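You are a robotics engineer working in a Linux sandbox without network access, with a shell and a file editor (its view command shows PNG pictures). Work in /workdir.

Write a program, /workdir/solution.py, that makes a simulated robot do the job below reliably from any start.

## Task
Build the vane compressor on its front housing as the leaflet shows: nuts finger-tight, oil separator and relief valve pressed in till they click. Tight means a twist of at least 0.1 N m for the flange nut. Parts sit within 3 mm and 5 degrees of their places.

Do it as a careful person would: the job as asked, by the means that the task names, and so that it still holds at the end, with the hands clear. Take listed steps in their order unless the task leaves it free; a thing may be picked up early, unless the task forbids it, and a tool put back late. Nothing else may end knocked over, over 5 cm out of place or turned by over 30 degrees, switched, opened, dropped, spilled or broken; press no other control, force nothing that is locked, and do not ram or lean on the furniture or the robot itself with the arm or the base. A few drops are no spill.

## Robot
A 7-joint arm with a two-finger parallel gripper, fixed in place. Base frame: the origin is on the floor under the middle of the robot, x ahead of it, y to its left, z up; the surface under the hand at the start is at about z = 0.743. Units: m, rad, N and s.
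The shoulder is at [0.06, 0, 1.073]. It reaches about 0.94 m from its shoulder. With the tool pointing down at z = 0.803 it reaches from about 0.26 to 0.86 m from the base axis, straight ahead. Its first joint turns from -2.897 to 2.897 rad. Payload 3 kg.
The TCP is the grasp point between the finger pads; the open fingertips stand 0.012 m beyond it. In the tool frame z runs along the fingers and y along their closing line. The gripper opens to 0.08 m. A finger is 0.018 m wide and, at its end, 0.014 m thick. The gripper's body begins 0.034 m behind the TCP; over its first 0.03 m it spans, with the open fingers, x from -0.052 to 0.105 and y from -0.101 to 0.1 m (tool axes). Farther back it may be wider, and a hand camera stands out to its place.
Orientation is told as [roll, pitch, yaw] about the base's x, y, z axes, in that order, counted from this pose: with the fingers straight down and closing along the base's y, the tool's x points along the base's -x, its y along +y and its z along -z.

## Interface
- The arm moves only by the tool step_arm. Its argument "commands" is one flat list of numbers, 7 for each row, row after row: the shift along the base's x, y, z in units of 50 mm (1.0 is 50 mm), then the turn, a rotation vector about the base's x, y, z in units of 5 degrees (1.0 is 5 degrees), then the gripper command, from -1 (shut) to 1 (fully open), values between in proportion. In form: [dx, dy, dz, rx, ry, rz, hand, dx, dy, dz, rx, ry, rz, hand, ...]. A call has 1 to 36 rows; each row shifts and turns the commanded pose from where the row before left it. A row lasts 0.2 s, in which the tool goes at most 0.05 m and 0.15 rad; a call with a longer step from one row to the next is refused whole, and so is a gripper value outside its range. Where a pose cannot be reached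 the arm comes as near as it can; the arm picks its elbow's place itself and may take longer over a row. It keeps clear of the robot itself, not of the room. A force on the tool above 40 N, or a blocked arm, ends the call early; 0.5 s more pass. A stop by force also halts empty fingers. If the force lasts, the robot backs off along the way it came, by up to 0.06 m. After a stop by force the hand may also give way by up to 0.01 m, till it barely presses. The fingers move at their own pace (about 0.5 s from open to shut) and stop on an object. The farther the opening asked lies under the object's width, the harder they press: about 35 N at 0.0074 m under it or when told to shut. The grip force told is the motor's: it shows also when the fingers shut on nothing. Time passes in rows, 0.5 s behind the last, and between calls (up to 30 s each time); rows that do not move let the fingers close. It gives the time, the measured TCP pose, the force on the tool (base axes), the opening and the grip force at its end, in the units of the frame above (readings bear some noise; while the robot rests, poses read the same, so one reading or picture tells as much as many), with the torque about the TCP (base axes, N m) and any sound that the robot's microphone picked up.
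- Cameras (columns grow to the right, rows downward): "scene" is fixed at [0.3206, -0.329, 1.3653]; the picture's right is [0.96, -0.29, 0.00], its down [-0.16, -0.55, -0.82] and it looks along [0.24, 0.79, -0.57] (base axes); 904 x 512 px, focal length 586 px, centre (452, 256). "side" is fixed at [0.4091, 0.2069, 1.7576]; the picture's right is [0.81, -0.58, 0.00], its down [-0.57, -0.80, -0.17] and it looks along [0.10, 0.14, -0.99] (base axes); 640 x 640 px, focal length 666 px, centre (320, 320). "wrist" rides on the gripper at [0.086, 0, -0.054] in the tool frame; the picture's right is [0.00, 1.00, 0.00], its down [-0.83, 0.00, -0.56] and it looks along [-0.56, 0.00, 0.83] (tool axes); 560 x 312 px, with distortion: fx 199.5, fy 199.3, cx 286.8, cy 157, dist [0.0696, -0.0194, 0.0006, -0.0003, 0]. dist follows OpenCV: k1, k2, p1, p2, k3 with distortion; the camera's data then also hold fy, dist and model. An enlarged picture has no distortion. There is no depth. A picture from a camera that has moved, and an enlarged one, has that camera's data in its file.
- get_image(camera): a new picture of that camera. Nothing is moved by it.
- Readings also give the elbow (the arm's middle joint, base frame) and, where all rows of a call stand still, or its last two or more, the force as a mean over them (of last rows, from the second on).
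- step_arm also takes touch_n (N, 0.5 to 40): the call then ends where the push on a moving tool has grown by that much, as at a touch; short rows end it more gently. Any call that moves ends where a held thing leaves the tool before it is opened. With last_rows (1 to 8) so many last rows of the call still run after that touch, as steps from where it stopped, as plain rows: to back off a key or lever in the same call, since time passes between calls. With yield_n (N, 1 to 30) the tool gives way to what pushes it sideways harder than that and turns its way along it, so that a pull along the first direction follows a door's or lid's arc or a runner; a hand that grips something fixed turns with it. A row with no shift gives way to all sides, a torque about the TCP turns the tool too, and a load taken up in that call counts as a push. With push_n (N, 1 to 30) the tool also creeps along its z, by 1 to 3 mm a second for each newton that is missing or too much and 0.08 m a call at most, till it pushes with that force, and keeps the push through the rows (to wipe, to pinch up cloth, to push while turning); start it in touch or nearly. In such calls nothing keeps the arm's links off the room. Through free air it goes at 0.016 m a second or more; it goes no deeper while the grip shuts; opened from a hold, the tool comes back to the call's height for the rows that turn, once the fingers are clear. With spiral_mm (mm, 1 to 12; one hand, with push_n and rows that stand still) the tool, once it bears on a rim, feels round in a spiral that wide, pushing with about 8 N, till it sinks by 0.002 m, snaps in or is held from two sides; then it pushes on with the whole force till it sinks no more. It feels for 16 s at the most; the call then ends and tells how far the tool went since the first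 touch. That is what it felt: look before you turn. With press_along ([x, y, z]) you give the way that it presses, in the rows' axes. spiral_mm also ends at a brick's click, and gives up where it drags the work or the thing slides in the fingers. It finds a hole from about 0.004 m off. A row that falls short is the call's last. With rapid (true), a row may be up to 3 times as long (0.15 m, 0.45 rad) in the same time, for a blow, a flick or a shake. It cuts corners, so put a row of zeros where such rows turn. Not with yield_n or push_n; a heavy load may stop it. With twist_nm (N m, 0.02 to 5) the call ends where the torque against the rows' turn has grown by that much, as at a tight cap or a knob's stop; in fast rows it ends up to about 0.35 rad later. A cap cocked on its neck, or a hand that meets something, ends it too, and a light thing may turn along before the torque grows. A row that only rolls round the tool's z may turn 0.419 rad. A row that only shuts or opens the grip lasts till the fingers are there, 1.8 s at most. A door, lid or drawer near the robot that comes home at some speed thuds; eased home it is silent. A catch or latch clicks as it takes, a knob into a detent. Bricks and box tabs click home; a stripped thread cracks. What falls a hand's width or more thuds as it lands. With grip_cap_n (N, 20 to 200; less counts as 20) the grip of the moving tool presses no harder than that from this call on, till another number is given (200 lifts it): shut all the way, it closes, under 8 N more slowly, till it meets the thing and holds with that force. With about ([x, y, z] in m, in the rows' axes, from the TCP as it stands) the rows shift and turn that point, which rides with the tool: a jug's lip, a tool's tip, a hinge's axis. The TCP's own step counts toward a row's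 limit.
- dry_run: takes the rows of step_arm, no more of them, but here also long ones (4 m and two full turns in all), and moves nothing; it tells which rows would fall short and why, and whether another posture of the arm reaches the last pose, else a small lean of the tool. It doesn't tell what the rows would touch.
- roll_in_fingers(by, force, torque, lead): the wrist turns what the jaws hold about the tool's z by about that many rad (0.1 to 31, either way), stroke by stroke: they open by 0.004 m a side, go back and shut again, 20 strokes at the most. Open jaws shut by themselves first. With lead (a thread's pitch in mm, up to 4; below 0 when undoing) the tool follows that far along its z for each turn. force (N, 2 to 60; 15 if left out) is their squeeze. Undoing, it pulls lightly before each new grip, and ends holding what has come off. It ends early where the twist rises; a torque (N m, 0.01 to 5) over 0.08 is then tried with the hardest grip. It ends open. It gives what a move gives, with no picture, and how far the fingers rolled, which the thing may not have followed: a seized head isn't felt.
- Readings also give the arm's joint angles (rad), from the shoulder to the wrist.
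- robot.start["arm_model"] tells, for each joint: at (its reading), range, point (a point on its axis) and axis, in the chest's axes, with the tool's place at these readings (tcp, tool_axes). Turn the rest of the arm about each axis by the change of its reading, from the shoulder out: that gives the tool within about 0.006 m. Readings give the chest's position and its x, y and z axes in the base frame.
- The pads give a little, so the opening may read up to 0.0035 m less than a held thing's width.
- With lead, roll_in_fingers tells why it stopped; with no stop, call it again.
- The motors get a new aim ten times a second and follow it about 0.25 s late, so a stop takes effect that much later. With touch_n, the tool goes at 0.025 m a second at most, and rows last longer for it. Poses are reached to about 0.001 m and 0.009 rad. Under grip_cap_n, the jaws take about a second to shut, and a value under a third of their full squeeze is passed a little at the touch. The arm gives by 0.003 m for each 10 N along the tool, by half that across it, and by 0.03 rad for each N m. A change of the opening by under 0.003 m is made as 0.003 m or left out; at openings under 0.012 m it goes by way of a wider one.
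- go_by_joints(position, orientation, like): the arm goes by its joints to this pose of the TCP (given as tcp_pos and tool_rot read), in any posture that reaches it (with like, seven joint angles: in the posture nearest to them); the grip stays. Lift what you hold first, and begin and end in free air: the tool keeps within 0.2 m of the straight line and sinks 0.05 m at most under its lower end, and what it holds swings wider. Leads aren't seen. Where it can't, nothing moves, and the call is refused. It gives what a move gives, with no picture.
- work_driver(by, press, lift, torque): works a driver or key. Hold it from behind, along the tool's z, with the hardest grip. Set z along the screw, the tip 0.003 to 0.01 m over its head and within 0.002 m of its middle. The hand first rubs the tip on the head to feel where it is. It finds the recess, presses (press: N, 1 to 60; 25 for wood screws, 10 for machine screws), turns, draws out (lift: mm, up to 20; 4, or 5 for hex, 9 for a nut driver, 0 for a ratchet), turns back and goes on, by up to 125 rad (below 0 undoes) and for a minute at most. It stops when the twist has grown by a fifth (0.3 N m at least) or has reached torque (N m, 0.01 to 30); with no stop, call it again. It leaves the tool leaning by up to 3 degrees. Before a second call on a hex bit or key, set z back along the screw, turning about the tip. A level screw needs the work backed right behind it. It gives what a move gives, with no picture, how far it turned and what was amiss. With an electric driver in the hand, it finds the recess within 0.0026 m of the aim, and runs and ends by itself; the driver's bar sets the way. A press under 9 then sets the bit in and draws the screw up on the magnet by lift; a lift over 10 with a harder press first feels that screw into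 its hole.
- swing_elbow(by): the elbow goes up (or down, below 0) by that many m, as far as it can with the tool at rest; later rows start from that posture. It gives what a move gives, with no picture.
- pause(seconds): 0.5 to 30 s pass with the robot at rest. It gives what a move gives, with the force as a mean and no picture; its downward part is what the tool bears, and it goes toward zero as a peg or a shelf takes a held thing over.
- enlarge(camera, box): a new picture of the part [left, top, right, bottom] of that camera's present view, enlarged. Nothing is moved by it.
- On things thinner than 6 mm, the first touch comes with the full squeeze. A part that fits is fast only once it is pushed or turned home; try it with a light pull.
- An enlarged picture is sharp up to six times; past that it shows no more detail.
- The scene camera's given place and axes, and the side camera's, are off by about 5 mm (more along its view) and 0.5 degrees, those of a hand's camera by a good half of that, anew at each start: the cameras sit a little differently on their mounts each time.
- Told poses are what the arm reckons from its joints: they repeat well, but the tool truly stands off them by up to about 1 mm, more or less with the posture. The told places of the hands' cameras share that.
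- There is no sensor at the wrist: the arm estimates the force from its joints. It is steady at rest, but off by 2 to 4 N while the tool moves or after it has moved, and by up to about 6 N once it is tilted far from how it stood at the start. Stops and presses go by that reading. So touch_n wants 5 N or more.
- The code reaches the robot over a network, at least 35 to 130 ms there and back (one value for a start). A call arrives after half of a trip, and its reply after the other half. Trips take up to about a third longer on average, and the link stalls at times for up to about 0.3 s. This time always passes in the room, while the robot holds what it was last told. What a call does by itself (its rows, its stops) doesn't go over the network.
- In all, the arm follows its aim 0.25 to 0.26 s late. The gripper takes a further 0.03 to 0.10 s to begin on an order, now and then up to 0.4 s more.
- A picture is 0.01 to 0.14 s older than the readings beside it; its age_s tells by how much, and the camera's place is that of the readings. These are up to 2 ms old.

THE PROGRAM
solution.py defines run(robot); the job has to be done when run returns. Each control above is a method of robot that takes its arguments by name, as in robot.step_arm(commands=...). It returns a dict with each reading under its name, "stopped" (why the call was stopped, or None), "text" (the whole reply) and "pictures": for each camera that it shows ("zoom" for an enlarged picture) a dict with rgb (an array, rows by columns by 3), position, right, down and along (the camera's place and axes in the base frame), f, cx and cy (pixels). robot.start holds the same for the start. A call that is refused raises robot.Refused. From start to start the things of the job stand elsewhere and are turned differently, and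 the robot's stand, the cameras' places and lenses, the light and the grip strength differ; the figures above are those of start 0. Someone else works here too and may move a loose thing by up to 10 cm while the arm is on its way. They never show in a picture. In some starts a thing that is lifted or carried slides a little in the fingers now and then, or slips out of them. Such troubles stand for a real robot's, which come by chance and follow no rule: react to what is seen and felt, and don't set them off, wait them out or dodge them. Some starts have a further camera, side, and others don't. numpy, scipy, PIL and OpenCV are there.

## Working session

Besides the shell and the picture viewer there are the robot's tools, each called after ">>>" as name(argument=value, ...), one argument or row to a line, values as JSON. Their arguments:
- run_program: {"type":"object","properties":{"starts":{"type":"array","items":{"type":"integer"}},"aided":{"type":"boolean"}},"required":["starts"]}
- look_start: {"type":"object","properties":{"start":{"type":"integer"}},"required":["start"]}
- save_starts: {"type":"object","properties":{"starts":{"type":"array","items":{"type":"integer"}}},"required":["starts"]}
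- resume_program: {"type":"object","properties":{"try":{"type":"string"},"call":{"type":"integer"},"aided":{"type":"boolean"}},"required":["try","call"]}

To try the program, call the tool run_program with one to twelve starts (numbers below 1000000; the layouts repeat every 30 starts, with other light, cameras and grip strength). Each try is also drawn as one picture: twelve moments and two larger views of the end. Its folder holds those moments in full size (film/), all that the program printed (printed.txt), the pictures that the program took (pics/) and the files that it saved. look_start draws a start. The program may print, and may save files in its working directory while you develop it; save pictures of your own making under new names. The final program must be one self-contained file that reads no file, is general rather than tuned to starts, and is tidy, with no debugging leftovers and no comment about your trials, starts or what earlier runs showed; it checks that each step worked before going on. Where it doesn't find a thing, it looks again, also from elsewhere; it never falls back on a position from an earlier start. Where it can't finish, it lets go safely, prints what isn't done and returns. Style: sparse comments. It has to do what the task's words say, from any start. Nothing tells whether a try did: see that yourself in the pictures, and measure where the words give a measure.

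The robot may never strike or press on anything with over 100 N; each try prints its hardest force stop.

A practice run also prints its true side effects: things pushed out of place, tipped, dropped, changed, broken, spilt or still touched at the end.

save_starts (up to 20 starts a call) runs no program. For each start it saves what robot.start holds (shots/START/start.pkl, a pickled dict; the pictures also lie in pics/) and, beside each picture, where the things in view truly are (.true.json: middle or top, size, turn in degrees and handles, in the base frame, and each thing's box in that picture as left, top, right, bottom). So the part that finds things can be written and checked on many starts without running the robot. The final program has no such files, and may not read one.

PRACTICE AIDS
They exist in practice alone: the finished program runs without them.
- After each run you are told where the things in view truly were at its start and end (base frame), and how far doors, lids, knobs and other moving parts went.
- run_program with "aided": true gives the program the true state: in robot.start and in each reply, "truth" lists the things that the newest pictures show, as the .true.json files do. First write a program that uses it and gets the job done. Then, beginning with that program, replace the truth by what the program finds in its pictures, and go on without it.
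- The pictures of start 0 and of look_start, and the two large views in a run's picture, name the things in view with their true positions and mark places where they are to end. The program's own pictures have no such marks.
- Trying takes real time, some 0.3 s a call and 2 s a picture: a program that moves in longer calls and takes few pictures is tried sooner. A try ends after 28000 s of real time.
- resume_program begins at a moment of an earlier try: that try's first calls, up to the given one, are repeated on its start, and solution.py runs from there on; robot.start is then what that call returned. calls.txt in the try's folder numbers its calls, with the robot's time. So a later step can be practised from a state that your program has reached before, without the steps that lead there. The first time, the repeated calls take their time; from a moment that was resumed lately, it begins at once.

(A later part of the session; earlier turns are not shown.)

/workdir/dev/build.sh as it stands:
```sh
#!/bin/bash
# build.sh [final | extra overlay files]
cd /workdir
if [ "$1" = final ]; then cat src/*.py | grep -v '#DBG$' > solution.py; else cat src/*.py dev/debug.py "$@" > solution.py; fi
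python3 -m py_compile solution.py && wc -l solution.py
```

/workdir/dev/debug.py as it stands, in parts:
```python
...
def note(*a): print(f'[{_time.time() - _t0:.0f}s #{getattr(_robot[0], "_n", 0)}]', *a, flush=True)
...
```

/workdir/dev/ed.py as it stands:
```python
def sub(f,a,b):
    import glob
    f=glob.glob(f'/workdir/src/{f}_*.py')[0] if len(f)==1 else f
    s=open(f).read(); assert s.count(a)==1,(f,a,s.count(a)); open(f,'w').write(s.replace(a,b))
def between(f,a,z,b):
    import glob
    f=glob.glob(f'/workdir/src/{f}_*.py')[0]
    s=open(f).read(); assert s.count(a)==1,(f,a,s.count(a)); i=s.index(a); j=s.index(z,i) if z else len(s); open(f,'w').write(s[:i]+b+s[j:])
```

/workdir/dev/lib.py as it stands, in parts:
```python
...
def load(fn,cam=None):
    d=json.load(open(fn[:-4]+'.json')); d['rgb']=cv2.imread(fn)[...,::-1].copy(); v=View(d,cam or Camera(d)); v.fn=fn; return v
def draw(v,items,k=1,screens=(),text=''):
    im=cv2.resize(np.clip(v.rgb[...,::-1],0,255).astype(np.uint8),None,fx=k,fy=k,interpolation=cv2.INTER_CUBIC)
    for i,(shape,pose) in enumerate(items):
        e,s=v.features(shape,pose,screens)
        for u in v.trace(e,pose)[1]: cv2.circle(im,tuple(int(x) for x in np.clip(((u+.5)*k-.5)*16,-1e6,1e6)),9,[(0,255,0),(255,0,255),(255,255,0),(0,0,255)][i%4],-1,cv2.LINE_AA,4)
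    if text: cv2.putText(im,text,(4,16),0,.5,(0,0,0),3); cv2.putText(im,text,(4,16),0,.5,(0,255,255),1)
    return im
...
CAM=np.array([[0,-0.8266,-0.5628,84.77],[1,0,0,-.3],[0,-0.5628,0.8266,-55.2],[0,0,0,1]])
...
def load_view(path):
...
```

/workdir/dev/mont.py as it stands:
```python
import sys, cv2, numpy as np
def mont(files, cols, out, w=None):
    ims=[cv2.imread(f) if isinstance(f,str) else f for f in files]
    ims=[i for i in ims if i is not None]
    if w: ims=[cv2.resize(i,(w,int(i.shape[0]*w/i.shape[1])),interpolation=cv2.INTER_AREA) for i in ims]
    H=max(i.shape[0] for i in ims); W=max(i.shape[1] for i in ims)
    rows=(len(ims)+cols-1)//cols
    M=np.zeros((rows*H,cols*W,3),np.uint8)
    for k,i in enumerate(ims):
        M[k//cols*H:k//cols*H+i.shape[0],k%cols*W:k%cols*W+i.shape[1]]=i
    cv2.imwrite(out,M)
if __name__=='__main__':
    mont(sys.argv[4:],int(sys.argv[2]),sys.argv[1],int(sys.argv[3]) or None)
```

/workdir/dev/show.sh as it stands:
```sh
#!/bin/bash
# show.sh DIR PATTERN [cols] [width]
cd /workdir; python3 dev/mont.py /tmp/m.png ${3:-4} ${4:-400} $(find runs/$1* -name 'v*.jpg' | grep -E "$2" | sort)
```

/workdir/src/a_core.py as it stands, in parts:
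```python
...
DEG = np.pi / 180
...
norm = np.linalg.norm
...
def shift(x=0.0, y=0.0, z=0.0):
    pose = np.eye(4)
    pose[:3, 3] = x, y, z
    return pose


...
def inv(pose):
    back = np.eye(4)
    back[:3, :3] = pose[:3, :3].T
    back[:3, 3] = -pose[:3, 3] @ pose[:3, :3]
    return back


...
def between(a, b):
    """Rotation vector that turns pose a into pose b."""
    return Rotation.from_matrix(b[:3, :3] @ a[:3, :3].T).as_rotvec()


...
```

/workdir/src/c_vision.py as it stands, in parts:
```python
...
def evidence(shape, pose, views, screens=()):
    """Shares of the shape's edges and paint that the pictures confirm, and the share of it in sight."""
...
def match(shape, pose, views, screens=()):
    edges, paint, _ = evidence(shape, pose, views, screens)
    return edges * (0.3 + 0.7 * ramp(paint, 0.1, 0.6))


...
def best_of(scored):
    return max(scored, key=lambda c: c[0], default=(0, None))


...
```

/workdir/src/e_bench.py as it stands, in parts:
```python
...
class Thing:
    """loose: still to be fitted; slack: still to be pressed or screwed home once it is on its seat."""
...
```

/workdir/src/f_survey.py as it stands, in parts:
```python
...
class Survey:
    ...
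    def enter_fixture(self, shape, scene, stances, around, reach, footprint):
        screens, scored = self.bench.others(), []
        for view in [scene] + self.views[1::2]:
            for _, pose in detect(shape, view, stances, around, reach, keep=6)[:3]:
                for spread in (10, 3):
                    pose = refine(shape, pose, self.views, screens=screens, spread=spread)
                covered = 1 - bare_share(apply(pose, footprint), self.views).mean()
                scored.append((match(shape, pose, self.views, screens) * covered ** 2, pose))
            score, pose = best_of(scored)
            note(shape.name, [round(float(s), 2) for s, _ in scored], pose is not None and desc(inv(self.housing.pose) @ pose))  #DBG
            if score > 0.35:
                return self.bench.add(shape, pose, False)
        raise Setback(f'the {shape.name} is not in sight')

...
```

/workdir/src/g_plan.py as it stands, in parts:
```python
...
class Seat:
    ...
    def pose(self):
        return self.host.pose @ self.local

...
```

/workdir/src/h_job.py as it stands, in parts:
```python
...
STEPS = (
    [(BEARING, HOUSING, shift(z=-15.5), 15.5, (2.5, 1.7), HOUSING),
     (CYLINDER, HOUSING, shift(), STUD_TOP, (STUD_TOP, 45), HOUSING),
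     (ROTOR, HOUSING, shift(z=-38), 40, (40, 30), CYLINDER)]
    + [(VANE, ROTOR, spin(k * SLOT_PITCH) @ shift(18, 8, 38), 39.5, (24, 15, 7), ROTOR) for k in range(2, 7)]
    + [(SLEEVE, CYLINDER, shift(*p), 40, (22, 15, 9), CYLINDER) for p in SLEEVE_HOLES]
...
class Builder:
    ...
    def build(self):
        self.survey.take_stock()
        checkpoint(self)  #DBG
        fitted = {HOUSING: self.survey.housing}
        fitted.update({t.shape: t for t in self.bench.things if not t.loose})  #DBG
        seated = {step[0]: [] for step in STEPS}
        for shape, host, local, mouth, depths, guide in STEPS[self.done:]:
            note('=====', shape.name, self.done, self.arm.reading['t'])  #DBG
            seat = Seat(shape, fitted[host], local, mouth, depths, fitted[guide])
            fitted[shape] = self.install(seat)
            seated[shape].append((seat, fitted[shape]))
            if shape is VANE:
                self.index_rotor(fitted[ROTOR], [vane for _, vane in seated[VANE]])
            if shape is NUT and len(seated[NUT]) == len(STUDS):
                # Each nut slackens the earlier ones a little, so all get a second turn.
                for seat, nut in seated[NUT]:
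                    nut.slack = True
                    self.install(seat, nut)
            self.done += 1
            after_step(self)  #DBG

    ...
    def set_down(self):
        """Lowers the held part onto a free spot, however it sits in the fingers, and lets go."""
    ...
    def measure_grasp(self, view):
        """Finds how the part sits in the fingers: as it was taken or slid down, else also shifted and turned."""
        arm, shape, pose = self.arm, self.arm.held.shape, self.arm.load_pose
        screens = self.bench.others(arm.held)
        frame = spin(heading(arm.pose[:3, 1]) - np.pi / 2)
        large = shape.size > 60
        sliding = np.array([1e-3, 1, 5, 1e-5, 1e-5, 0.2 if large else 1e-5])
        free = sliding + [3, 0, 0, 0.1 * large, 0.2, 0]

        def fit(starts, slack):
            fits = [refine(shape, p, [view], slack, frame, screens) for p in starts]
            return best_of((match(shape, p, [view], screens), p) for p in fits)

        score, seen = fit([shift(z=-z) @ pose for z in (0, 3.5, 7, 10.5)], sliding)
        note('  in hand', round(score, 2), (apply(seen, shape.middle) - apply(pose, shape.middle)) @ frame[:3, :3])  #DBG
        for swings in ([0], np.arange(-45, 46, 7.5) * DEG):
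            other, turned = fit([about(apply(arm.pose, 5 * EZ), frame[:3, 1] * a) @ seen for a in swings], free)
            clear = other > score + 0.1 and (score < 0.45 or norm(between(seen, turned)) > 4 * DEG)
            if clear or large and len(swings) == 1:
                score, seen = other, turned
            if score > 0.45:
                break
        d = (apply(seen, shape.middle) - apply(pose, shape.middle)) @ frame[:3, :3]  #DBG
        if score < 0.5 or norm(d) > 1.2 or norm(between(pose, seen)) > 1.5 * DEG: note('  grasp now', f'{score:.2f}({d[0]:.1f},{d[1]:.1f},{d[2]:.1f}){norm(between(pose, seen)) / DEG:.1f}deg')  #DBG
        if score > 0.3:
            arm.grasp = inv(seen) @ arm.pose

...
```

```bash
cd /workdir/dev && cat > t32.py <<'E'
from lib import *
import lib
class A: 
    @property
    def load_pose(s): return s.pose@inv(s.grasp)
class Bn:
    def others(s,*a): return s.sc
_m=lib.match
def run1(f,dz,edge):
    v,items,screens=load_view(f); s,p=items[0]
    B=Builder.__new__(Builder); B.arm=A(); B.bench=Bn(); B.bench.sc=screens+items[1:]
    B.arm.pose=v.told@inv(CAM); B.arm.held=Thing(s,p); B.arm.grasp=inv(shift(z=dz)@p)@B.arm.pose
    lib.match=(lambda *a:evidence(*a)[0]) if edge else _m; lib.note=lambda *a:None
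    B.measure_grasp(v); q=B.arm.load_pose
    return norm(q[:3,3]-p[:3,3]),norm(between(p,q))/DEG,evidence(s,q,[v],B.bench.sc)[0],s.name,v,q
ims=[]
for f in sorted(glob.glob('/workdir/runs/02[79]_*/v*hover.pkl')):
    nm=pickle.load(open(f,'rb'))['items'][0][0]
    if nm.split()[-1] not in sys.argv[1:]: continue
    r=[run1(f,dz,e) for dz in (0,6) for e in (0,1)]
    if max(x[0] for x in r)>0.8: print(f[18:-10],nm,[tuple(round(float(y),2) for y in x[:3]) for x in r],flush=True); ims.append(draw(r[1][4],[(items:=[s for s in vars(lib).values() if isinstance(s,Shape) and s.name==nm][0],r[1][5])],text=f[18:-10]))
if ims: cv2.imwrite(f'/tmp/m{sys.argv[1]}.png',np.vstack([np.hstack((ims+[ims[0]*0]*2)[i:i+3]) for i in range(0,len(ims),3)]))
E
(PYTHONPATH=.:$PYTHONPATH timeout 570 python3 t32.py valve separator sleeve bearing > /tmp/o1 2>&1 &  PYTHONPATH=.:$PYTHONPATH timeout 570 python3 t32.py nut rotor > /tmp/o2 2>&1; wait; cat /tmp/o1 /tmp/o2)
```

```text
start10/v124 relief valve [(0.0, 0.0, 0.13), (2.17, 0.0, 0.61), (6.0, 0.0, 0.22), (2.17, 0.0, 0.61)]
start10/v125 relief valve [(0.0, 0.0, 0.17), (1.65, 0.0, 0.6), (6.0, 0.0, 0.13), (1.65, 0.0, 0.6)]
start10/v126 relief valve [(0.0, 0.0, 0.09), (3.34, 6.13, 0.73), (6.0, 0.0, 0.21), (3.34, 6.14, 0.73)]
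start10/v132 relief valve [(0.0, 0.0, 0.28), (0.61, 0.0, 0.61), (6.0, 0.0, 0.06), (0.61, 0.0, 0.61)]
start10/v133 relief valve [(0.0, 0.0, 0.28), (0.8, 0.0, 0.64), (6.0, 0.0, 0.08), (0.8, 0.0, 0.64)]
start10/v134 relief valve [(0.0, 0.0, 0.25), (4.61, 9.65, 0.62), (6.0, 0.0, 0.08), (4.6, 9.65, 0.62)]
start8/v095 flange nut [(0.06, 0.0, 0.45), (0.06, 0.0, 0.45), (0.08, 0.0, 0.45), (7.28, 13.02, 0.63)]
start8/v096 flange nut [(0.03, 0.0, 0.43), (7.23, 13.23, 0.59), (0.06, 0.0, 0.42), (7.21, 13.23, 0.59)]
start9/v135 flange nut [(0.01, 0.0, 0.47), (3.64, 8.75, 0.6), (0.01, 0.0, 0.47), (3.63, 8.75, 0.6)]
start9/v136 flange nut [(0.04, 0.0, 0.47), (3.6, 8.76, 0.58), (0.06, 0.0, 0.47), (3.6, 8.88, 0.58)]
```

```bash
cd /workdir/dev && ./show.sh 027_start8 'v09[56]' 2 400 && cp /tmp/m.png /tmp/a.png && ./show.sh 029_start9 'v13[56]' 2 400 && python3 - <<'E'
import cv2,numpy as np
a=[cv2.imread(f) for f in ('/tmp/mnut.png','/tmp/a.png','/tmp/m.png')]
cv2.imwrite('/tmp/m.png',np.vstack([cv2.resize(x,(1000,int(x.shape[0]*1000/x.shape[1]))) for x in a]))
E
grep -B3 -A4 "v095_hover" ../runs/027_start8/printed.txt | cut -c1-200;  grep -B3 -A9 "v135_hover" ../runs/029_start9/printed.txt | cut -c1-200
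```

```text
[1530s #774]   gripped 12.3 39.0 [1.4 0.5 2.4]
[1537s #778]   in hand 0.28 [0.   0.17 0.17]
[1537s #778]   grasp now 0.44(7.5,0.2,1.4)14.9deg
        < v095_hover
[1540s #781]   in hand 0.34 [ 0.    0.08 -0.04]
[1541s #781]   grasp now 0.34(0.0,0.1,-0.0)0.0deg
        < v096_hover
[1542s #782]   settled 0 [-0.2   0.22 -0.01] [-0.17  0.21 -0.61]
        < v134_hover
[1964s #977]   in hand 0.32 [ 0.   -0.2   0.39]
[1964s #977]   grasp now 0.32(0.0,-0.2,0.4)0.0deg
        < v135_hover
[1968s #979]   settled 1 [ 0.1  -0.62  0.28] [-0.15 -0.52  0.08]
[1970s #980]   led in -3.3 of 0.0 True [-0.9 -1.5  1.9] [-0.04 -0.41]
[1972s #982]   in hand 0.32 [ 0.   -0.06 -0.48]
[1972s #982]   grasp now 0.32(0.0,-0.1,-0.5)0.0deg
        < v136_hover
[1974s #983]   settled 0 [ 0.39 -0.26 -0.3 ] [-0.08 -0.25  0.12]
[1976s #984]   led in -2.6 of 0.0 True [ 1.1 -2.2  2. ] [ 0.49 -0.26]
        < v137_search
[1983s #989]   suspects [(0.57, '(26.0,-249.3,-62.0) yaw 77.2 tilt 0.0'), (0.56, '(26.1,-249.3,-62.0) yaw 75.9 tilt 0.0'), (0.4, '(27.0,-250.6,-44.0) yaw -50.9 tilt 180.0'), (0.25, '(25.8,-241.6,-62.0
```

View /tmp/m.png

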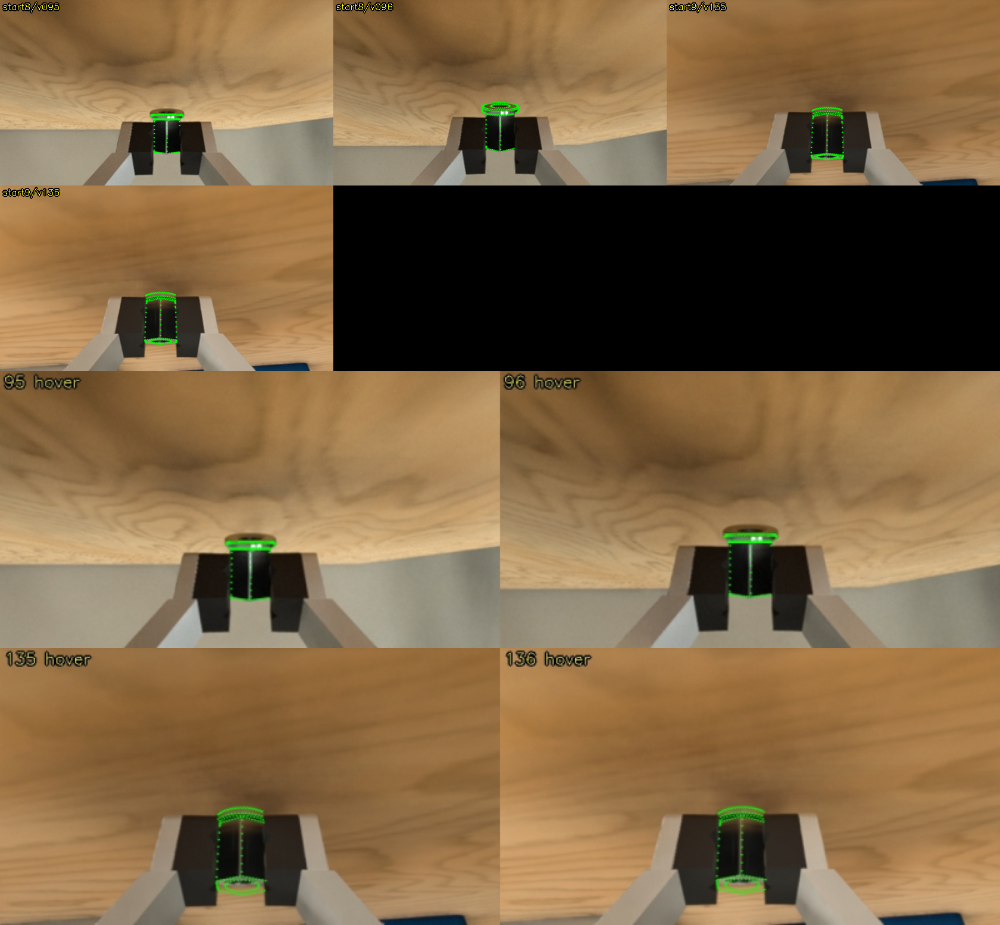

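```bash
cd /workdir/dev && PYTHONPATH=. python3 - <<'E'
from ed import *
sub('h',"""            return best_of((match(shape, p, [view], screens), p) for p in fits)

        score, seen = fit(""","""            return best_of((evidence(shape, p, [view], screens)[0], p) for p in fits)

        score, seen = fit(""")
sub('h',"(score < 0.45 or norm(between(seen, turned))","(score < 0.5 or norm(between(seen, turned))")
sub('h',"""            if score > 0.45:
                break""","""            if score > 0.5:
                break""")
sub('h',"""        if score > 0.3:
            arm.grasp""","""        if score > 0.35:
            arm.grasp""")
sub('h',"""        for shape, host, local, mouth, depths, guide in STEPS[self.done:]:
""","""        for shape, host, local, mouth, depths, guide in STEPS:
            if any(local is step[2] for step in STEPS[:self.done]): continue  #DBG
""")
E
cd .. && cat src/f_survey.py
```

```text
# ---------------------------------------------------------------- survey

SCATTERED = {PLATE: 1, CYLINDER: 1, ROTOR: 1, BEARING: 2, NUT: 4, SLEEVE: 2}
SWEEP = [(x, y) for k, x in enumerate((-300, -110, 80, 270, 450)) for y in (-240, -80, 70)[::1 if k % 2 else -1]]
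CLUTTER_HEIGHT = 105
ON_SIDE, ON_HEAD = turn(EY * 90 * DEG), turn(EY * np.pi)
# Ways in which a part can lie, each with the number of headings that look alike.
FALLEN = {
    BEARING: [(ON_SIDE, 2)],
    SLEEVE: [(ON_SIDE, 2)],
    VANE: [(turn(EX * 90 * DEG), 2), (ON_SIDE, 2)],
    NUT: [(turn(EY * 93.5 * DEG) @ spin(k * 20 * DEG), 1) for k in range(3)] + [(ON_HEAD, 6)],
    VALVE: [(ON_SIDE, 1), (ON_HEAD, 6)],
    SEPARATOR: [(ON_SIDE, 1), (ON_HEAD, 0)],
    ROTOR: [(ON_SIDE @ spin(k * 24 * DEG), 1) for k in range(3)]}


def resting_stances(shape, height):
    return [stance for pose, fold in [(np.eye(4), shape.fold)] + FALLEN.get(shape, [])
            for stance in headings(shape, shift(z=height - shape.lowest(pose)) @ pose, fold)]


class Survey:
    """Finds things with the cameras and enters them in the bench."""

    def __init__(self, arm, bench):
        self.arm, self.bench = arm, bench
        self.housing = self.tray = self.leaflet = None
        self.views = []

    def on_table(self, x, y):
        return apply(self.housing.pose, [x, y, -FACE_HEIGHT])

    def stand_over(self, point, distance, swerve=0.0, skip=()):
        yaw = heading(self.housing.pose[:3, 1]) + swerve
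        for tool in itertools.islice(self.bench.viewpoints(point, distance, yaw, skip), 4):
            try:
                self.arm.travel(tool, 80)
                return True
            except Setback:
                continue
        return False

    def watch(self, point, radius, skip=(), distance=150):
        """Pictures of a point from ever other sides, beginning where the arm is if that shows it well."""
        sides = []
        for swerve in (None, 0, 1.6, -1.6, 3.1):
            if swerve is not None:
                side = heading(self.housing.pose[:3, 1]) + swerve
                if any(abs(wrap(side - s)) < 0.8 for s in sides) or not self.stand_over(point, distance, swerve, skip):
                    continue
            camera = self.arm.pose @ WRIST_CAMERA
            ray = point - camera[:3, 3]
            if swerve is not None or (0.6 < norm(ray) / distance < 1.4 and unit(ray)[2] < -0.6
                                      and unit(ray) @ camera[:3, 2] > 0.88 and self.bench.in_sight(point, self.arm.pose, skip)):
                sides.append(heading(-self.arm.pose[:3, 0]))
                yield self.arm.look(point, radius)

    def overviews(self):
        """Pictures of the fixed cameras, the later ones with the arm out of their way."""
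        pictures = self.arm.robot.start['pictures']
        for rise in (0, 60, 60):
            if rise:
                self.arm.move(shift(z=rise) @ spin(0.4) @ self.arm.aim)
            for name in ('scene', 'side'):
                if name in pictures:
                    picture = self.arm.robot.get_image(camera=name)['pictures'][name] if rise else pictures[name]
                    yield View(picture, Camera(picture))

    def take_stock(self):
        for scene in self.overviews():
            stances = upright(HOUSING, self.bench.table + FACE_HEIGHT)
            score, seen = best_of(detect(HOUSING, scene, stances, SHOULDER, 900, LEVEL))
            note('housing', round(score, 2), seen is not None and desc(seen))  #DBG
            if score > 0.4 and self.calibrate(seen):
                break
        else:
            raise Setback('the front housing is not in sight')
        scene.told = shift(*self.housing.pose[:3, 3] - seen[:3, 3]) @ scene.told
        refine(HOUSING, self.housing.pose, [scene], FIXED, spread=3, camera=scene.camera)
        candidates, close, sure = [], [], []
        for point, view in self.sweep(0):
            close.append(view)
            self.views += [view, self.arm.look(point, 900)]
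            for shape in [s for s in SCATTERED if s not in sure]:
                found = detect(shape, view, upright(shape, self.bench.table), point, 150)
                candidates += [(shape, pose) for score, pose in found if score > 0.35]
                if SCATTERED[shape] == 1 and best_of(found)[0] > 0.72:
                    sure.append(shape)
        self.bench.things = [self.housing]
        self.enter_fixtures(scene)
        self.enter_parts(candidates, close)
        self.enter_clutter()
        self.views = []

    def calibrate(self, pose):
        """Measures the housing from all round and by touch, and with it the wrist camera's mount."""
        arm, bench = self.arm, self.bench
        bench.things = []
        self.housing = bench.add(HOUSING, pose, False)
        bench.add(LEAFLET, pose @ shift(0, 140, -FACE_HEIGHT), False)
        bench.table = pose[2, 3] - FACE_HEIGHT
        views = []
        for swerve, lean, distance in [(0, (0, 0), 200), (-95, (0, 0), 150), (-45, (0, -0.35), 150), (0, (0.4, 0), 160),
                                       (45, (0, 0.35), 150), (175, (0, 0), 150), (100, (0, 0), 150), (20, (0, 0), 320)]:
            target = apply(WRIST_CAMERA, distance * unit(np.array([0, -0.1, 1])))
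            middle = apply(pose, 20 * EZ)
            for outward in (0, 0.1, 0.2, 0.3, 0.45):
                tool = tool_pose(middle, heading(pose[:3, 1]) + swerve * DEG, pose[:3, :2] @ np.add(lean, [outward, 0]))
                tool = tool @ shift(*-target)
                while min(s.lowest(p) for s, p in fingers(tool, 80) + [(HAND, tool)]) < bench.table + 135:
                    tool = tool @ shift(*-5 * unit(target - WRIST_CAMERA[:3, 3]))
                if strain(tool) < 0.9 and bench.hand_room(tool, 80) > 9:
                    try:
                        arm.travel(tool, 80)
                    except Setback:
                        continue
                    views.append(arm.look(middle, 70))
                    break
            if len(views) == 1:
                stances = [shift(z=pose[2, 3] + z) @ spin(heading(pose[:3, 0]) + a + half)
                           for z, a, half in lattice(np.arange(-10, 11, 5), [-0.05, 0, 0.05], [0, np.pi])]
                score, pose = best_of(detect(HOUSING, views[0], stances, pose[:3, 3], 45, LEVEL))
                note('housing close', round(score, 2))  #DBG
                if score < 0.4:
                    return False
                self.housing.pose, bench.table = pose, pose[2, 3] - FACE_HEIGHT
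        for spread in (4, 2, 1):
            pose = refine(HOUSING, pose, views, LEVEL, spread=spread, camera=arm.camera)
        note('calibrated', desc(pose), arm.camera.mount[:3, 3], between(np.eye(4), arm.camera.mount) * 100, np.array([match(HOUSING, pose, [v]) for v in views]))  #DBG
        if match(HOUSING, pose, views) < 0.45:
            return False
        self.housing.pose = pose
        arm.travel(tool_pose(apply(pose, (FINGERTIP + 30) * EZ), heading(pose[:3, 1])), 0)
        views.append(arm.look(apply(pose, 10 * EZ), 60))
        arm.nudge(-24 * EZ)
        if arm.nudge(-12 * EZ, 1.2, touch_n=6):
            pose = placed(pose, [*pose[:2, 3], arm.pose[2, 3] - FINGERTIP])
        for spread in (2, 1, 0.6):
            pose = refine(HOUSING, pose, views, spread=spread, camera=arm.camera)
        note('touched', desc(pose), arm.camera.mount[:3, 3], between(np.eye(4), arm.camera.mount) * 100, np.array([match(HOUSING, pose, [v]) for v in views]))  #DBG
        note('   per view', np.array([(refine(HOUSING, pose, [v], LEVEL, spread=.7) - pose)[:3, 3] for v in views]).ravel().round(1))  #DBG
        self.housing.pose, bench.table = pose, pose[2, 3] - FACE_HEIGHT
        return True

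    def sweep(self, swerve, offset=(0, 0)):
        for spot in SWEEP:
            point = self.on_table(*np.add(spot, offset))
            if self.stand_over(point, 290, swerve, self.bench.things):
                yield point, self.arm.look(point, 110)

    def enter_fixtures(self, scene):
        housing, table = self.housing.pose, self.bench.table
        facing = [shift(z=table) @ spin(heading(housing[:3, 0]) + a * DEG) for a in range(-12, 13, 2)]
        footprint = lattice(np.arange(-200, 201, 10), [12], [0])
        self.leaflet = self.enter_fixture(LEAFLET, scene, facing, self.on_table(0, 230), 250, footprint)
        footprint = lattice(*[np.arange(-65, 66, 13)] * 2, [0])
        self.tray = self.enter_fixture(TRAY, scene, upright(TRAY, table), housing[:3, 3], 450, footprint)
        for shape, places in RACKED.items():
            for place in places:
                self.bench.add(shape, self.tray.pose @ shift(*place))

    def enter_fixture(self, shape, scene, stances, around, reach, footprint):
        screens, scored = self.bench.others(), []
        for view in [scene] + self.views[1::2]:
            for _, pose in detect(shape, view, stances, around, reach, keep=6)[:3]:
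                for spread in (10, 3):
                    pose = refine(shape, pose, self.views, screens=screens, spread=spread)
                covered = 1 - bare_share(apply(pose, footprint), self.views).mean()
                scored.append((match(shape, pose, self.views, screens) * covered ** 2, pose))
            score, pose = best_of(scored)
            note(shape.name, [round(float(s), 2) for s, _ in scored], pose is not None and desc(inv(self.housing.pose) @ pose))  #DBG
            if score > 0.35:
                return self.bench.add(shape, pose, False)
        raise Setback(f'the {shape.name} is not in sight')

    def is_free(self, shape, pose, skip=()):
        middle = apply(pose, shape.middle)
        across, behind, _ = apply(inv(self.leaflet.pose), middle)
        return ((abs(across) > LEAFLET.high[0] or behind < 0)
                and self.bench.room(shape, shift(z=3) @ pose, [*skip, self.leaflet]) > -0.7
                and all(norm(t.centre - middle) > 10 for t in self.bench.things if t not in skip))

    def enter_parts(self, candidates, views):
        """Enters the best-confirmed of the (shape, pose) candidates, large parts first."""
        for large in (True, False):
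            scored, screens = [], self.bench.others()
            for shape, pose in candidates:
                if (shape.size > 60) == large and self.is_free(shape, pose):
                    showing = [v for v in views if v.shows(v.project(apply(pose, shape.middle)), 10)]
                    fits = [(refine(shape, pose, [v], screens=screens), [v], screens) for v in showing]
                    sight = np.array([evidence(shape, *fit)[2] for fit in fits])
                    score = sight @ [match(shape, *fit) for fit in fits] / max(sight.sum(), 0.6)
                    scored.append((score, shape, refine(shape, pose, showing, screens=screens)))
            for score, shape, pose in sorted(scored, key=lambda c: -c[0]):
                if score > 0.3 and self.is_free(shape, pose): note('   ', shape.name, round(score, 2), desc(inv(self.housing.pose) @ pose), len(self.bench.loose(shape)) < SCATTERED[shape])  #DBG
                if score > 0.4 and len(self.bench.loose(shape)) < SCATTERED[shape] and self.is_free(shape, pose):
                    self.bench.add(shape, pose)

    def enter_clutter(self):
        """Takes whatever else covers the table for as tall as a bottle."""
        ground = apply(self.housing.pose, lattice(np.arange(-500, 560, 7), np.arange(-400, 180, 7), [6 - FACE_HEIGHT]))
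        feet = ground[bare_share(ground, self.views) < 0.3]
        feet = feet[bare_share(feet, self.views, self.bench.others()) < 0.3]
        self.bench.clutter = (feet[:, None] + np.linspace(0, CLUTTER_HEIGHT - 6, 6)[:, None] * EZ).reshape(-1, 3)
        for thing in self.bench.things:
            self.bench.explain_clutter(thing)

    def supports(self):
        """Tops on which a fallen part can lie, as (height, middle, radius)."""
        housing = self.housing.pose[:3, 3]
        fitted = [t.shape for t in self.bench.things if not t.loose]
        deck = housing[2] + 40 * (CYLINDER in fitted) + 14 * (PLATE in fitted)
        return [(self.bench.table, housing, 2000), (self.bench.table + TRAY_TOP, self.tray.centre, 125),
                (self.bench.table + 10, housing, 95), (deck, housing, 52)]

    def displaceable(self, shape):
        """Loose things that a falling part of this shape may have knocked away."""
        return [t for t in self.bench.things if t.loose and t.shape.size < 60 < shape.size]

    def suspects(self, shape, view, point, reach):
        """Scored poses in which a lost part may lie. Steel is easily mistaken on anything but the table."""
        screens, found = self.bench.others(*self.displaceable(shape)), []
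        for height, middle, radius in self.supports():
            if norm((middle - point)[:2]) < radius + reach:
                area = (point, reach) if reach < radius else (middle, radius)
                fits = detect(shape, view, resting_stances(shape, height), *area, screens=screens, keep=12,
                              allowed=lambda pose: self.bench.bears(shape, pose) and self.is_plausible(shape, pose, [view]))
                trust = 0.7 if shape.paint == STEEL and height > self.bench.table else 1
                found += [(trust * score, pose) for score, pose in fits]
        for place in RACKED.get(shape, []):
            pose = refine(shape, self.tray.pose @ shift(*place), [view], RESTING / 100, screens=screens)
            found.append((match(shape, pose, [view], screens), pose))
        return [(score, pose) for score, pose in found if self.is_plausible(shape, pose, [view])]

    def is_plausible(self, shape, pose, views):
        """Whether a part in this pose touches something, cuts into nothing and is in sight."""
        skip = self.displaceable(shape)
        return (self.is_free(shape, shift(z=2) @ pose, skip) and self.bench.room(shape, pose) < 4
                and evidence(shape, pose, views, self.bench.others(*skip))[2] > 0.5)

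    def fit_closely(self, suspect, views):
        """Scores a suspect and corrects its pose; it lies askew only on another thing and if that fits much better."""
        shape, skip = suspect.shape, [suspect] + self.displaceable(suspect.shape)
        screens = self.bench.others(*skip)
        fits = [(0, match(shape, suspect.pose, views, screens), suspect.pose)]
        stances = resting_stances(shape, shape.lowest(suspect.pose))
        starts = [suspect.pose] + [p for _, p in detect(shape, views[-1], stances, suspect.centre, 10, screens=screens)[:2]]
        for start, spread, askew in itertools.product(starts, (1, 3), (False, True)):
            rolls = shape is not VANE and abs(start[2, 2]) < 0.2
            slack = LOOSE if askew else RESTING + [0, 0, 0.07, rolls, 0, 0]
            pose = refine(shape, start, views, slack, spin(heading(start[:3, 2])), screens, spread)
            propped = not askew or min(spacing(shape, pose, *other) for other in screens) < 2
            if propped and self.is_free(shape, shift(z=-1) @ pose, skip):
                score = lenient_match(shape, pose, views, screens)
                sunk = max(-self.bench.room(shape, pose, skip), 0) if askew else shape.lowest(start) - shape.lowest(pose)
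                fits.append((score * (0.75 if askew else 1), score, shift(z=sunk) @ pose))
        _, score, suspect.pose = best_of(fits)
        note('  confirm', shape.name, np.array([score]), desc(inv(self.housing.pose) @ suspect.pose)); show(views[-1], [(shape, suspect.pose)], screens, f'confirm {score:.2f}')  #DBG
        return score

    def confirm(self, shape, pose):
        """Looks closely at a suspected part from two sides; its pose, or None."""
        suspect, views, score = Thing(shape, pose), [], 0
        self.bench.things.append(suspect)
        for view in itertools.islice(self.watch(suspect.centre, shape.radius + 12, [suspect], 130 + shape.size), 2):
            views.append(view)
            score = self.fit_closely(suspect, views)
            if score < 0.35:
                break
        self.bench.things.remove(suspect)
        return suspect.pose if score > 0.43 else None

    def search(self, shape, rounds):
        """Enters the first suspect that a close look confirms."""
        refuted = []
        for suspects in rounds:
            known = len(refuted)
            note('  suspects', [(round(float(s), 2), desc(inv(self.housing.pose) @ p)) for s, p in sorted(suspects, key=lambda c: -c[0])[:4]])  #DBG
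            for score, pose in sorted(suspects, key=lambda c: -c[0]):
                foot = np.append(apply(pose, shape.middle)[:2], shape.lowest(pose))
                fresh = all(norm(foot - spot) > 15 or score > earlier + 0.08 for earlier, spot in refuted)
                if fresh and score > 0.28 and len(refuted) < known + 2:
                    pose = self.confirm(shape, pose)
                    if pose is not None:
                        return self.bench.add(shape, pose)
                    refuted.append((score, foot))
        return None

    def search_near(self, shape, point):
        point, views = np.array([*point[:2], self.bench.table]), []

        def rounds():
            for view in itertools.islice(self.watch(point, 120, self.bench.things, 270), 3):
                show(view, [], self.bench.others(), 'search')  #DBG
                views.append(view)
                yield self.suspects(shape, view, point, 220)

        part = self.search(shape, rounds())
        if part or shape.paint == STEEL:
            return part
        spots = point + lattice(*[np.arange(-120, 121, 3)] * 2, np.arange(2, 135, 3))
        found = detect_askew(shape, views, spots, self.bench.others())
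        return self.search(shape, [[(score, pose) for score, pose in found if self.is_plausible(shape, pose, views)]])

    def review(self, point):
        """Enters parts that have come to stand near a point unnoticed."""
        for view in itertools.islice(self.watch(point, 80, self.bench.things, 220), 2):
            for shape in filter(self.bench.loose, SCATTERED):
                stances = upright(shape, self.bench.table)
                for score, pose in detect(shape, view, stances, point, 110, screens=self.bench.others()):
                    if score > 0.55 and self.is_free(shape, pose) and self.is_plausible(shape, pose, [view]):
                        note('ODD review', shape.name, round(score, 2), desc(inv(self.housing.pose) @ pose))  #DBG
                        self.bench.add(shape, pose)

    def search_everywhere(self, shape):
        looks = itertools.chain(self.sweep(0), self.sweep(1.6, (-95, -70)), self.sweep(-1.2, (-95, 60)))
        return self.search(shape, (self.suspects(shape, view, point, 160) for point, view in looks))
```

```bash
cd /workdir && cat > dev/setdown.py <<'E'


_deliver = Builder.deliver
_forced = []
def _forced_deliver(self, target, seat):
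    if self.done in (1, 4, 13, 16) and self.done not in _forced:
        _forced.append(self.done)
        note('ODD forced set_down')
        return self.set_down()
    return _deliver(self, target, seat)
Builder.deliver = _forced_deliver
E
dev/build.sh dev/setdown.py
```

```text
2157 solution.py
```

>>> run_program(
  starts=[31,32,33,34],
  aided=true,
)

```text
start 31: the program ran to its end; ended at 600 s after 345 calls; force stops 0; side effects: none; picture: runs/030_start31/film.png
truly, at the start (base frame, m): needle bearing middle [0.83, 0.036, 0.738], turned 88.0 degrees; needle bearing middle [0.543, 0.042, 0.738], turned -103.0 degrees; oval cylinder middle [0.603, 0.139, 0.75], turned 85.0 degrees; slotted rotor middle [0.365, -0.196, 0.782], turned 38.0 degrees; vane middle [0.487, -0.318, 0.755], turned -12.0 degrees; vane middle [0.481, -0.343, 0.755], turned -12.0 degrees; vane middle [0.476, -0.369, 0.755], turned -12.0 degrees; vane middle [0.47, -0.394, 0.755], turned -12.0 degrees; vane middle [0.465, -0.419, 0.755], turned -12.0 degrees; valve sleeve middle [0.561, -0.489, 0.75], turned -2.0 degrees; valve sleeve middle [0.588, 0.012, 0.75], turned 16.0 degrees; end plate middle [0.729, -0.027, 0.743], turned -106.0 degrees; flange nut middle [0.584, -0.058, 0.739], turned -146.0 degrees; flange nut middle [0.492, -0.098, 0.739], turned -97.0 degrees; flange nut middle [0.471, -0.152, 0.739], turned -126.0 degrees; flange nut middle [0.478, -0.2, 0.739], turned -64.0 degrees
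truly, at the end (base frame, m): needle bearing middle [0.61, -0.185, 0.784], turned 81.0 degrees; needle bearing middle [0.543, 0.042, 0.738], turned -103.0 degrees; oval cylinder middle [0.61, -0.184, 0.812], turned -102.0 degrees; slotted rotor middle [0.61, -0.185, 0.806], turned 53.0 degrees; vane middle [0.617, -0.201, 0.812], turned -90.0 degrees; vane middle [0.597, -0.198, 0.812], turned -163.0 degrees; vane middle [0.594, -0.176, 0.812], turned 126.0 degrees; vane middle [0.613, -0.167, 0.812], turned 54.0 degrees; vane middle [0.628, -0.183, 0.812], turned -19.0 degrees; valve sleeve middle [0.561, -0.489, 0.75], turned -2.0 degrees; valve sleeve middle [0.588, 0.012, 0.75], turned 16.0 degrees; end plate middle [0.729, -0.027, 0.743], turned -106.0 degrees; flange nut middle [0.584, -0.058, 0.739], turned -146.0 degrees; flange nut middle [0.492, -0.098, 0.739], turned -97.0 degrees; flange nut middle [0.471, -0.152, 0.739], turned -126.0 degrees; flange nut middle [0.478, -0.2, 0.739], turned -64.0 degrees

start 32: the program ran to its end; ended at 1276 s after 749 calls; force stops 0; side effects: none; picture: runs/030_start32/film.png
truly, at the start (base frame, m): needle bearing middle [0.884, 0.278, 0.755], turned 59.0 degrees; needle bearing middle [0.821, 0.216, 0.755], turned 18.0 degrees; oval cylinder middle [0.47, 0.019, 0.767], turned -65.0 degrees; slotted rotor middle [0.521, -0.122, 0.799], turned 171.0 degrees; vane middle [0.628, -0.187, 0.772], turned 3.0 degrees; vane middle [0.629, -0.213, 0.772], turned 3.0 degrees; vane middle [0.63, -0.239, 0.772], turned 3.0 degrees; vane middle [0.632, -0.265, 0.772], turned 3.0 degrees; vane middle [0.633, -0.291, 0.772], turned 3.0 degrees; valve sleeve middle [0.707, -0.356, 0.767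], turned 127.0 degrees; valve sleeve middle [0.516, -0.238, 0.767], turned -52.0 degrees; end plate middle [0.74, 0.164, 0.76], turned -175.0 degrees; flange nut middle [0.562, 0.094, 0.756], turned -106.0 degrees; flange nut middle [0.567, 0.03, 0.756], turned -79.0 degrees; flange nut middle [0.597, -0.016, 0.756], turned -58.0 degrees; flange nut middle [0.592, -0.11, 0.756], turned -110.0 degrees
truly, at the end (base frame, m): needle bearing middle [0.705, -0.023, 0.868], turned 28.0 degrees; needle bearing middle [0.704, -0.023, 0.801], turned -154.0 degrees; oval cylinder middle [0.704, -0.023, 0.829], turned -88.0 degrees; slotted rotor middle [0.704, -0.023, 0.823], turned -154.0 degrees; vane middle [0.694, -0.037, 0.829], turned -153.0 degrees; vane middle [0.688, -0.017, 0.829], turned 134.0 degrees; vane middle [0.715, -0.038, 0.829], turned -81.0 degrees; vane middle [0.705, -0.005, 0.829], turned 62.0 degrees; vane middle [0.722, -0.018, 0.829], turned -9.0 degrees; valve sleeve middle [0.664, -0.025, 0.829], turned 142.0 degrees; valve sleeve middle [0.744, -0.021, 0.829], turned -78.0 degrees; end plate middle [0.704, -0.023, 0.862], turned -88.0 degrees; flange nut middle [0.676, 0.007, 0.872], turned -97.0 degrees; flange nut middle [0.679, -0.056, 0.872], turned -37.0 degrees; flange nut middle [0.738, -0.045, 0.872], turned -37.0 degrees; flange nut middle [0.736, 0.002, 0.872], turned -97.0 degrees

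start 33: the program ran to its end; ended at 982 s after 599 calls; force stops 0; side effects: none; picture: runs/030_start33/film.png
truly, at the start (base frame, m): needle bearing middle [0.229, 0.768, 0.741], turned -158.0 degrees; needle bearing middle [0.298, 0.801, 0.741], turned -61.0 degrees; oval cylinder middle [0.287, 0.478, 0.753], turned 24.0 degrees; slotted rotor middle [0.591, 0.602, 0.785], turned 34.0 degrees; vane middle [0.548, 0.438, 0.757], turned 49.0 degrees; vane middle [0.568, 0.421, 0.757], turned 49.0 degrees; vane middle [0.588, 0.404, 0.757], turned 49.0 degrees; vane middle [0.607, 0.387, 0.757], turned 49.0 degrees; vane middle [0.627, 0.37, 0.757], turned 49.0 degrees; valve sleeve middle [0.425, 0.412, 0.752], turned 112.0 degrees; valve sleeve middle [0.729, 0.377, 0.752], turned -80.0 degrees; end plate middle [0.391, 0.744, 0.746], turned -49.0 degrees; flange nut middle [0.362, 0.653, 0.742], turned -122.0 degrees; flange nut middle [0.356, 0.578, 0.742], turned -36.0 degrees; flange nut middle [0.427, 0.489, 0.742], turned -23.0 degrees; flange nut middle [0.398, 0.546, 0.742], turned 39.0 degrees
truly, at the end (base frame, m): needle bearing middle [0.497, 0.616, 0.787], turned 108.0 degrees; needle bearing middle [0.131, 0.571, 0.741], turned -70.0 degrees; oval cylinder middle [0.497, 0.616, 0.815], turned -40.0 degrees; slotted rotor middle [0.497, 0.615, 0.809], turned 105.0 degrees; vane middle [0.506, 0.631, 0.815], turned 33.0 degrees; vane middle [0.515, 0.612, 0.814], turned -37.0 degrees; vane middle [0.499, 0.597, 0.814], turned -109.0 degrees; vane middle [0.284, 0.44, 0.752], turned 57.0 degrees; vane middle [0.481, 0.608, 0.814], turned 179.0 degrees; valve sleeve middle [0.425, 0.412, 0.752], turned 112.0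 degrees; valve sleeve middle [0.729, 0.377, 0.752], turned -80.0 degrees; end plate middle [0.391, 0.744, 0.746], turned -49.0 degrees; flange nut middle [0.362, 0.653, 0.742], turned -122.0 degrees; flange nut middle [0.356, 0.578, 0.742], turned -36.0 degrees; flange nut middle [0.427, 0.489, 0.742], turned -23.0 degrees; flange nut middle [0.398, 0.546, 0.742], turned 39.0 degrees

start 34: the program ran to its end; ended at 1437 s after 873 calls; force stops 0; side effects: none; picture: runs/030_start34/film.png
truly, at the start (base frame, m): needle bearing middle [0.585, 0.5, 0.751], turned -74.0 degrees; needle bearing middle [0.684, 0.277, 0.751], turned -137.0 degrees; oval cylinder middle [0.407, 0.301, 0.763], turned -6.0 degrees; slotted rotor middle [0.374, 0.108, 0.795], turned -117.0 degrees; vane middle [0.58, 0.023, 0.768], turned 13.0 degrees; vane middle [0.585, -0.002, 0.768], turned 13.0 degrees; vane middle [0.591, -0.027, 0.768], turned 13.0 degrees; vane middle [0.597, -0.053, 0.768], turned 13.0 degrees; vane middle [0.603, -0.078, 0.768], turned 13.0 degrees; valve sleeve middle [0.685, -0.109, 0.763], turned 33.0 degrees; valve sleeve middle [0.498, 0.014, 0.763], turned 147.0 degrees; end plate middle [0.656, 0.382, 0.756], turned -84.0 degrees; flange nut middle [0.432, 0.145, 0.752], turned -56.0 degrees; flange nut middle [0.575, 0.301, 0.752], turned -88.0 degrees; flange nut middle [0.473, 0.137, 0.752], turned -78.0 degrees; flange nut middle [0.535, 0.11, 0.752], turned -67.0 degrees
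truly, at the end (base frame, m): needle bearing middle [0.616, 0.168, 0.864], turned -71.0 degrees; needle bearing middle [0.616, 0.168, 0.798], turned -144.0 degrees; oval cylinder middle [0.616, 0.168, 0.825], turned -76.0 degrees; slotted rotor middle [0.617, 0.168, 0.819], turned -69.0 degrees; vane middle [0.63, 0.156, 0.825], turned -69.0 degrees; vane middle [0.609, 0.151, 0.825], turned -140.0 degrees; vane middle [0.598, 0.17, 0.825], turned 148.0 degrees; vane middle [0.632, 0.177, 0.825], turned -177.0 degrees; vane middle [0.613, 0.185, 0.825], turned 75.0 degrees; valve sleeve middle [0.578, 0.159, 0.825], turned 63.0 degrees; valve sleeve middle [0.655, 0.178, 0.825], turned 116.0 degrees; end plate middle [0.616, 0.168, 0.858], turned -75.0 degrees; flange nut middle [0.583, 0.192, 0.868], turned -91.0 degrees; flange nut middle [0.654, 0.154, 0.868], turned -33.0 degrees; flange nut middle [0.643, 0.199, 0.868], turned -94.0 degrees; flange nut middle [0.598, 0.131, 0.868], turned -91.0 degrees
```

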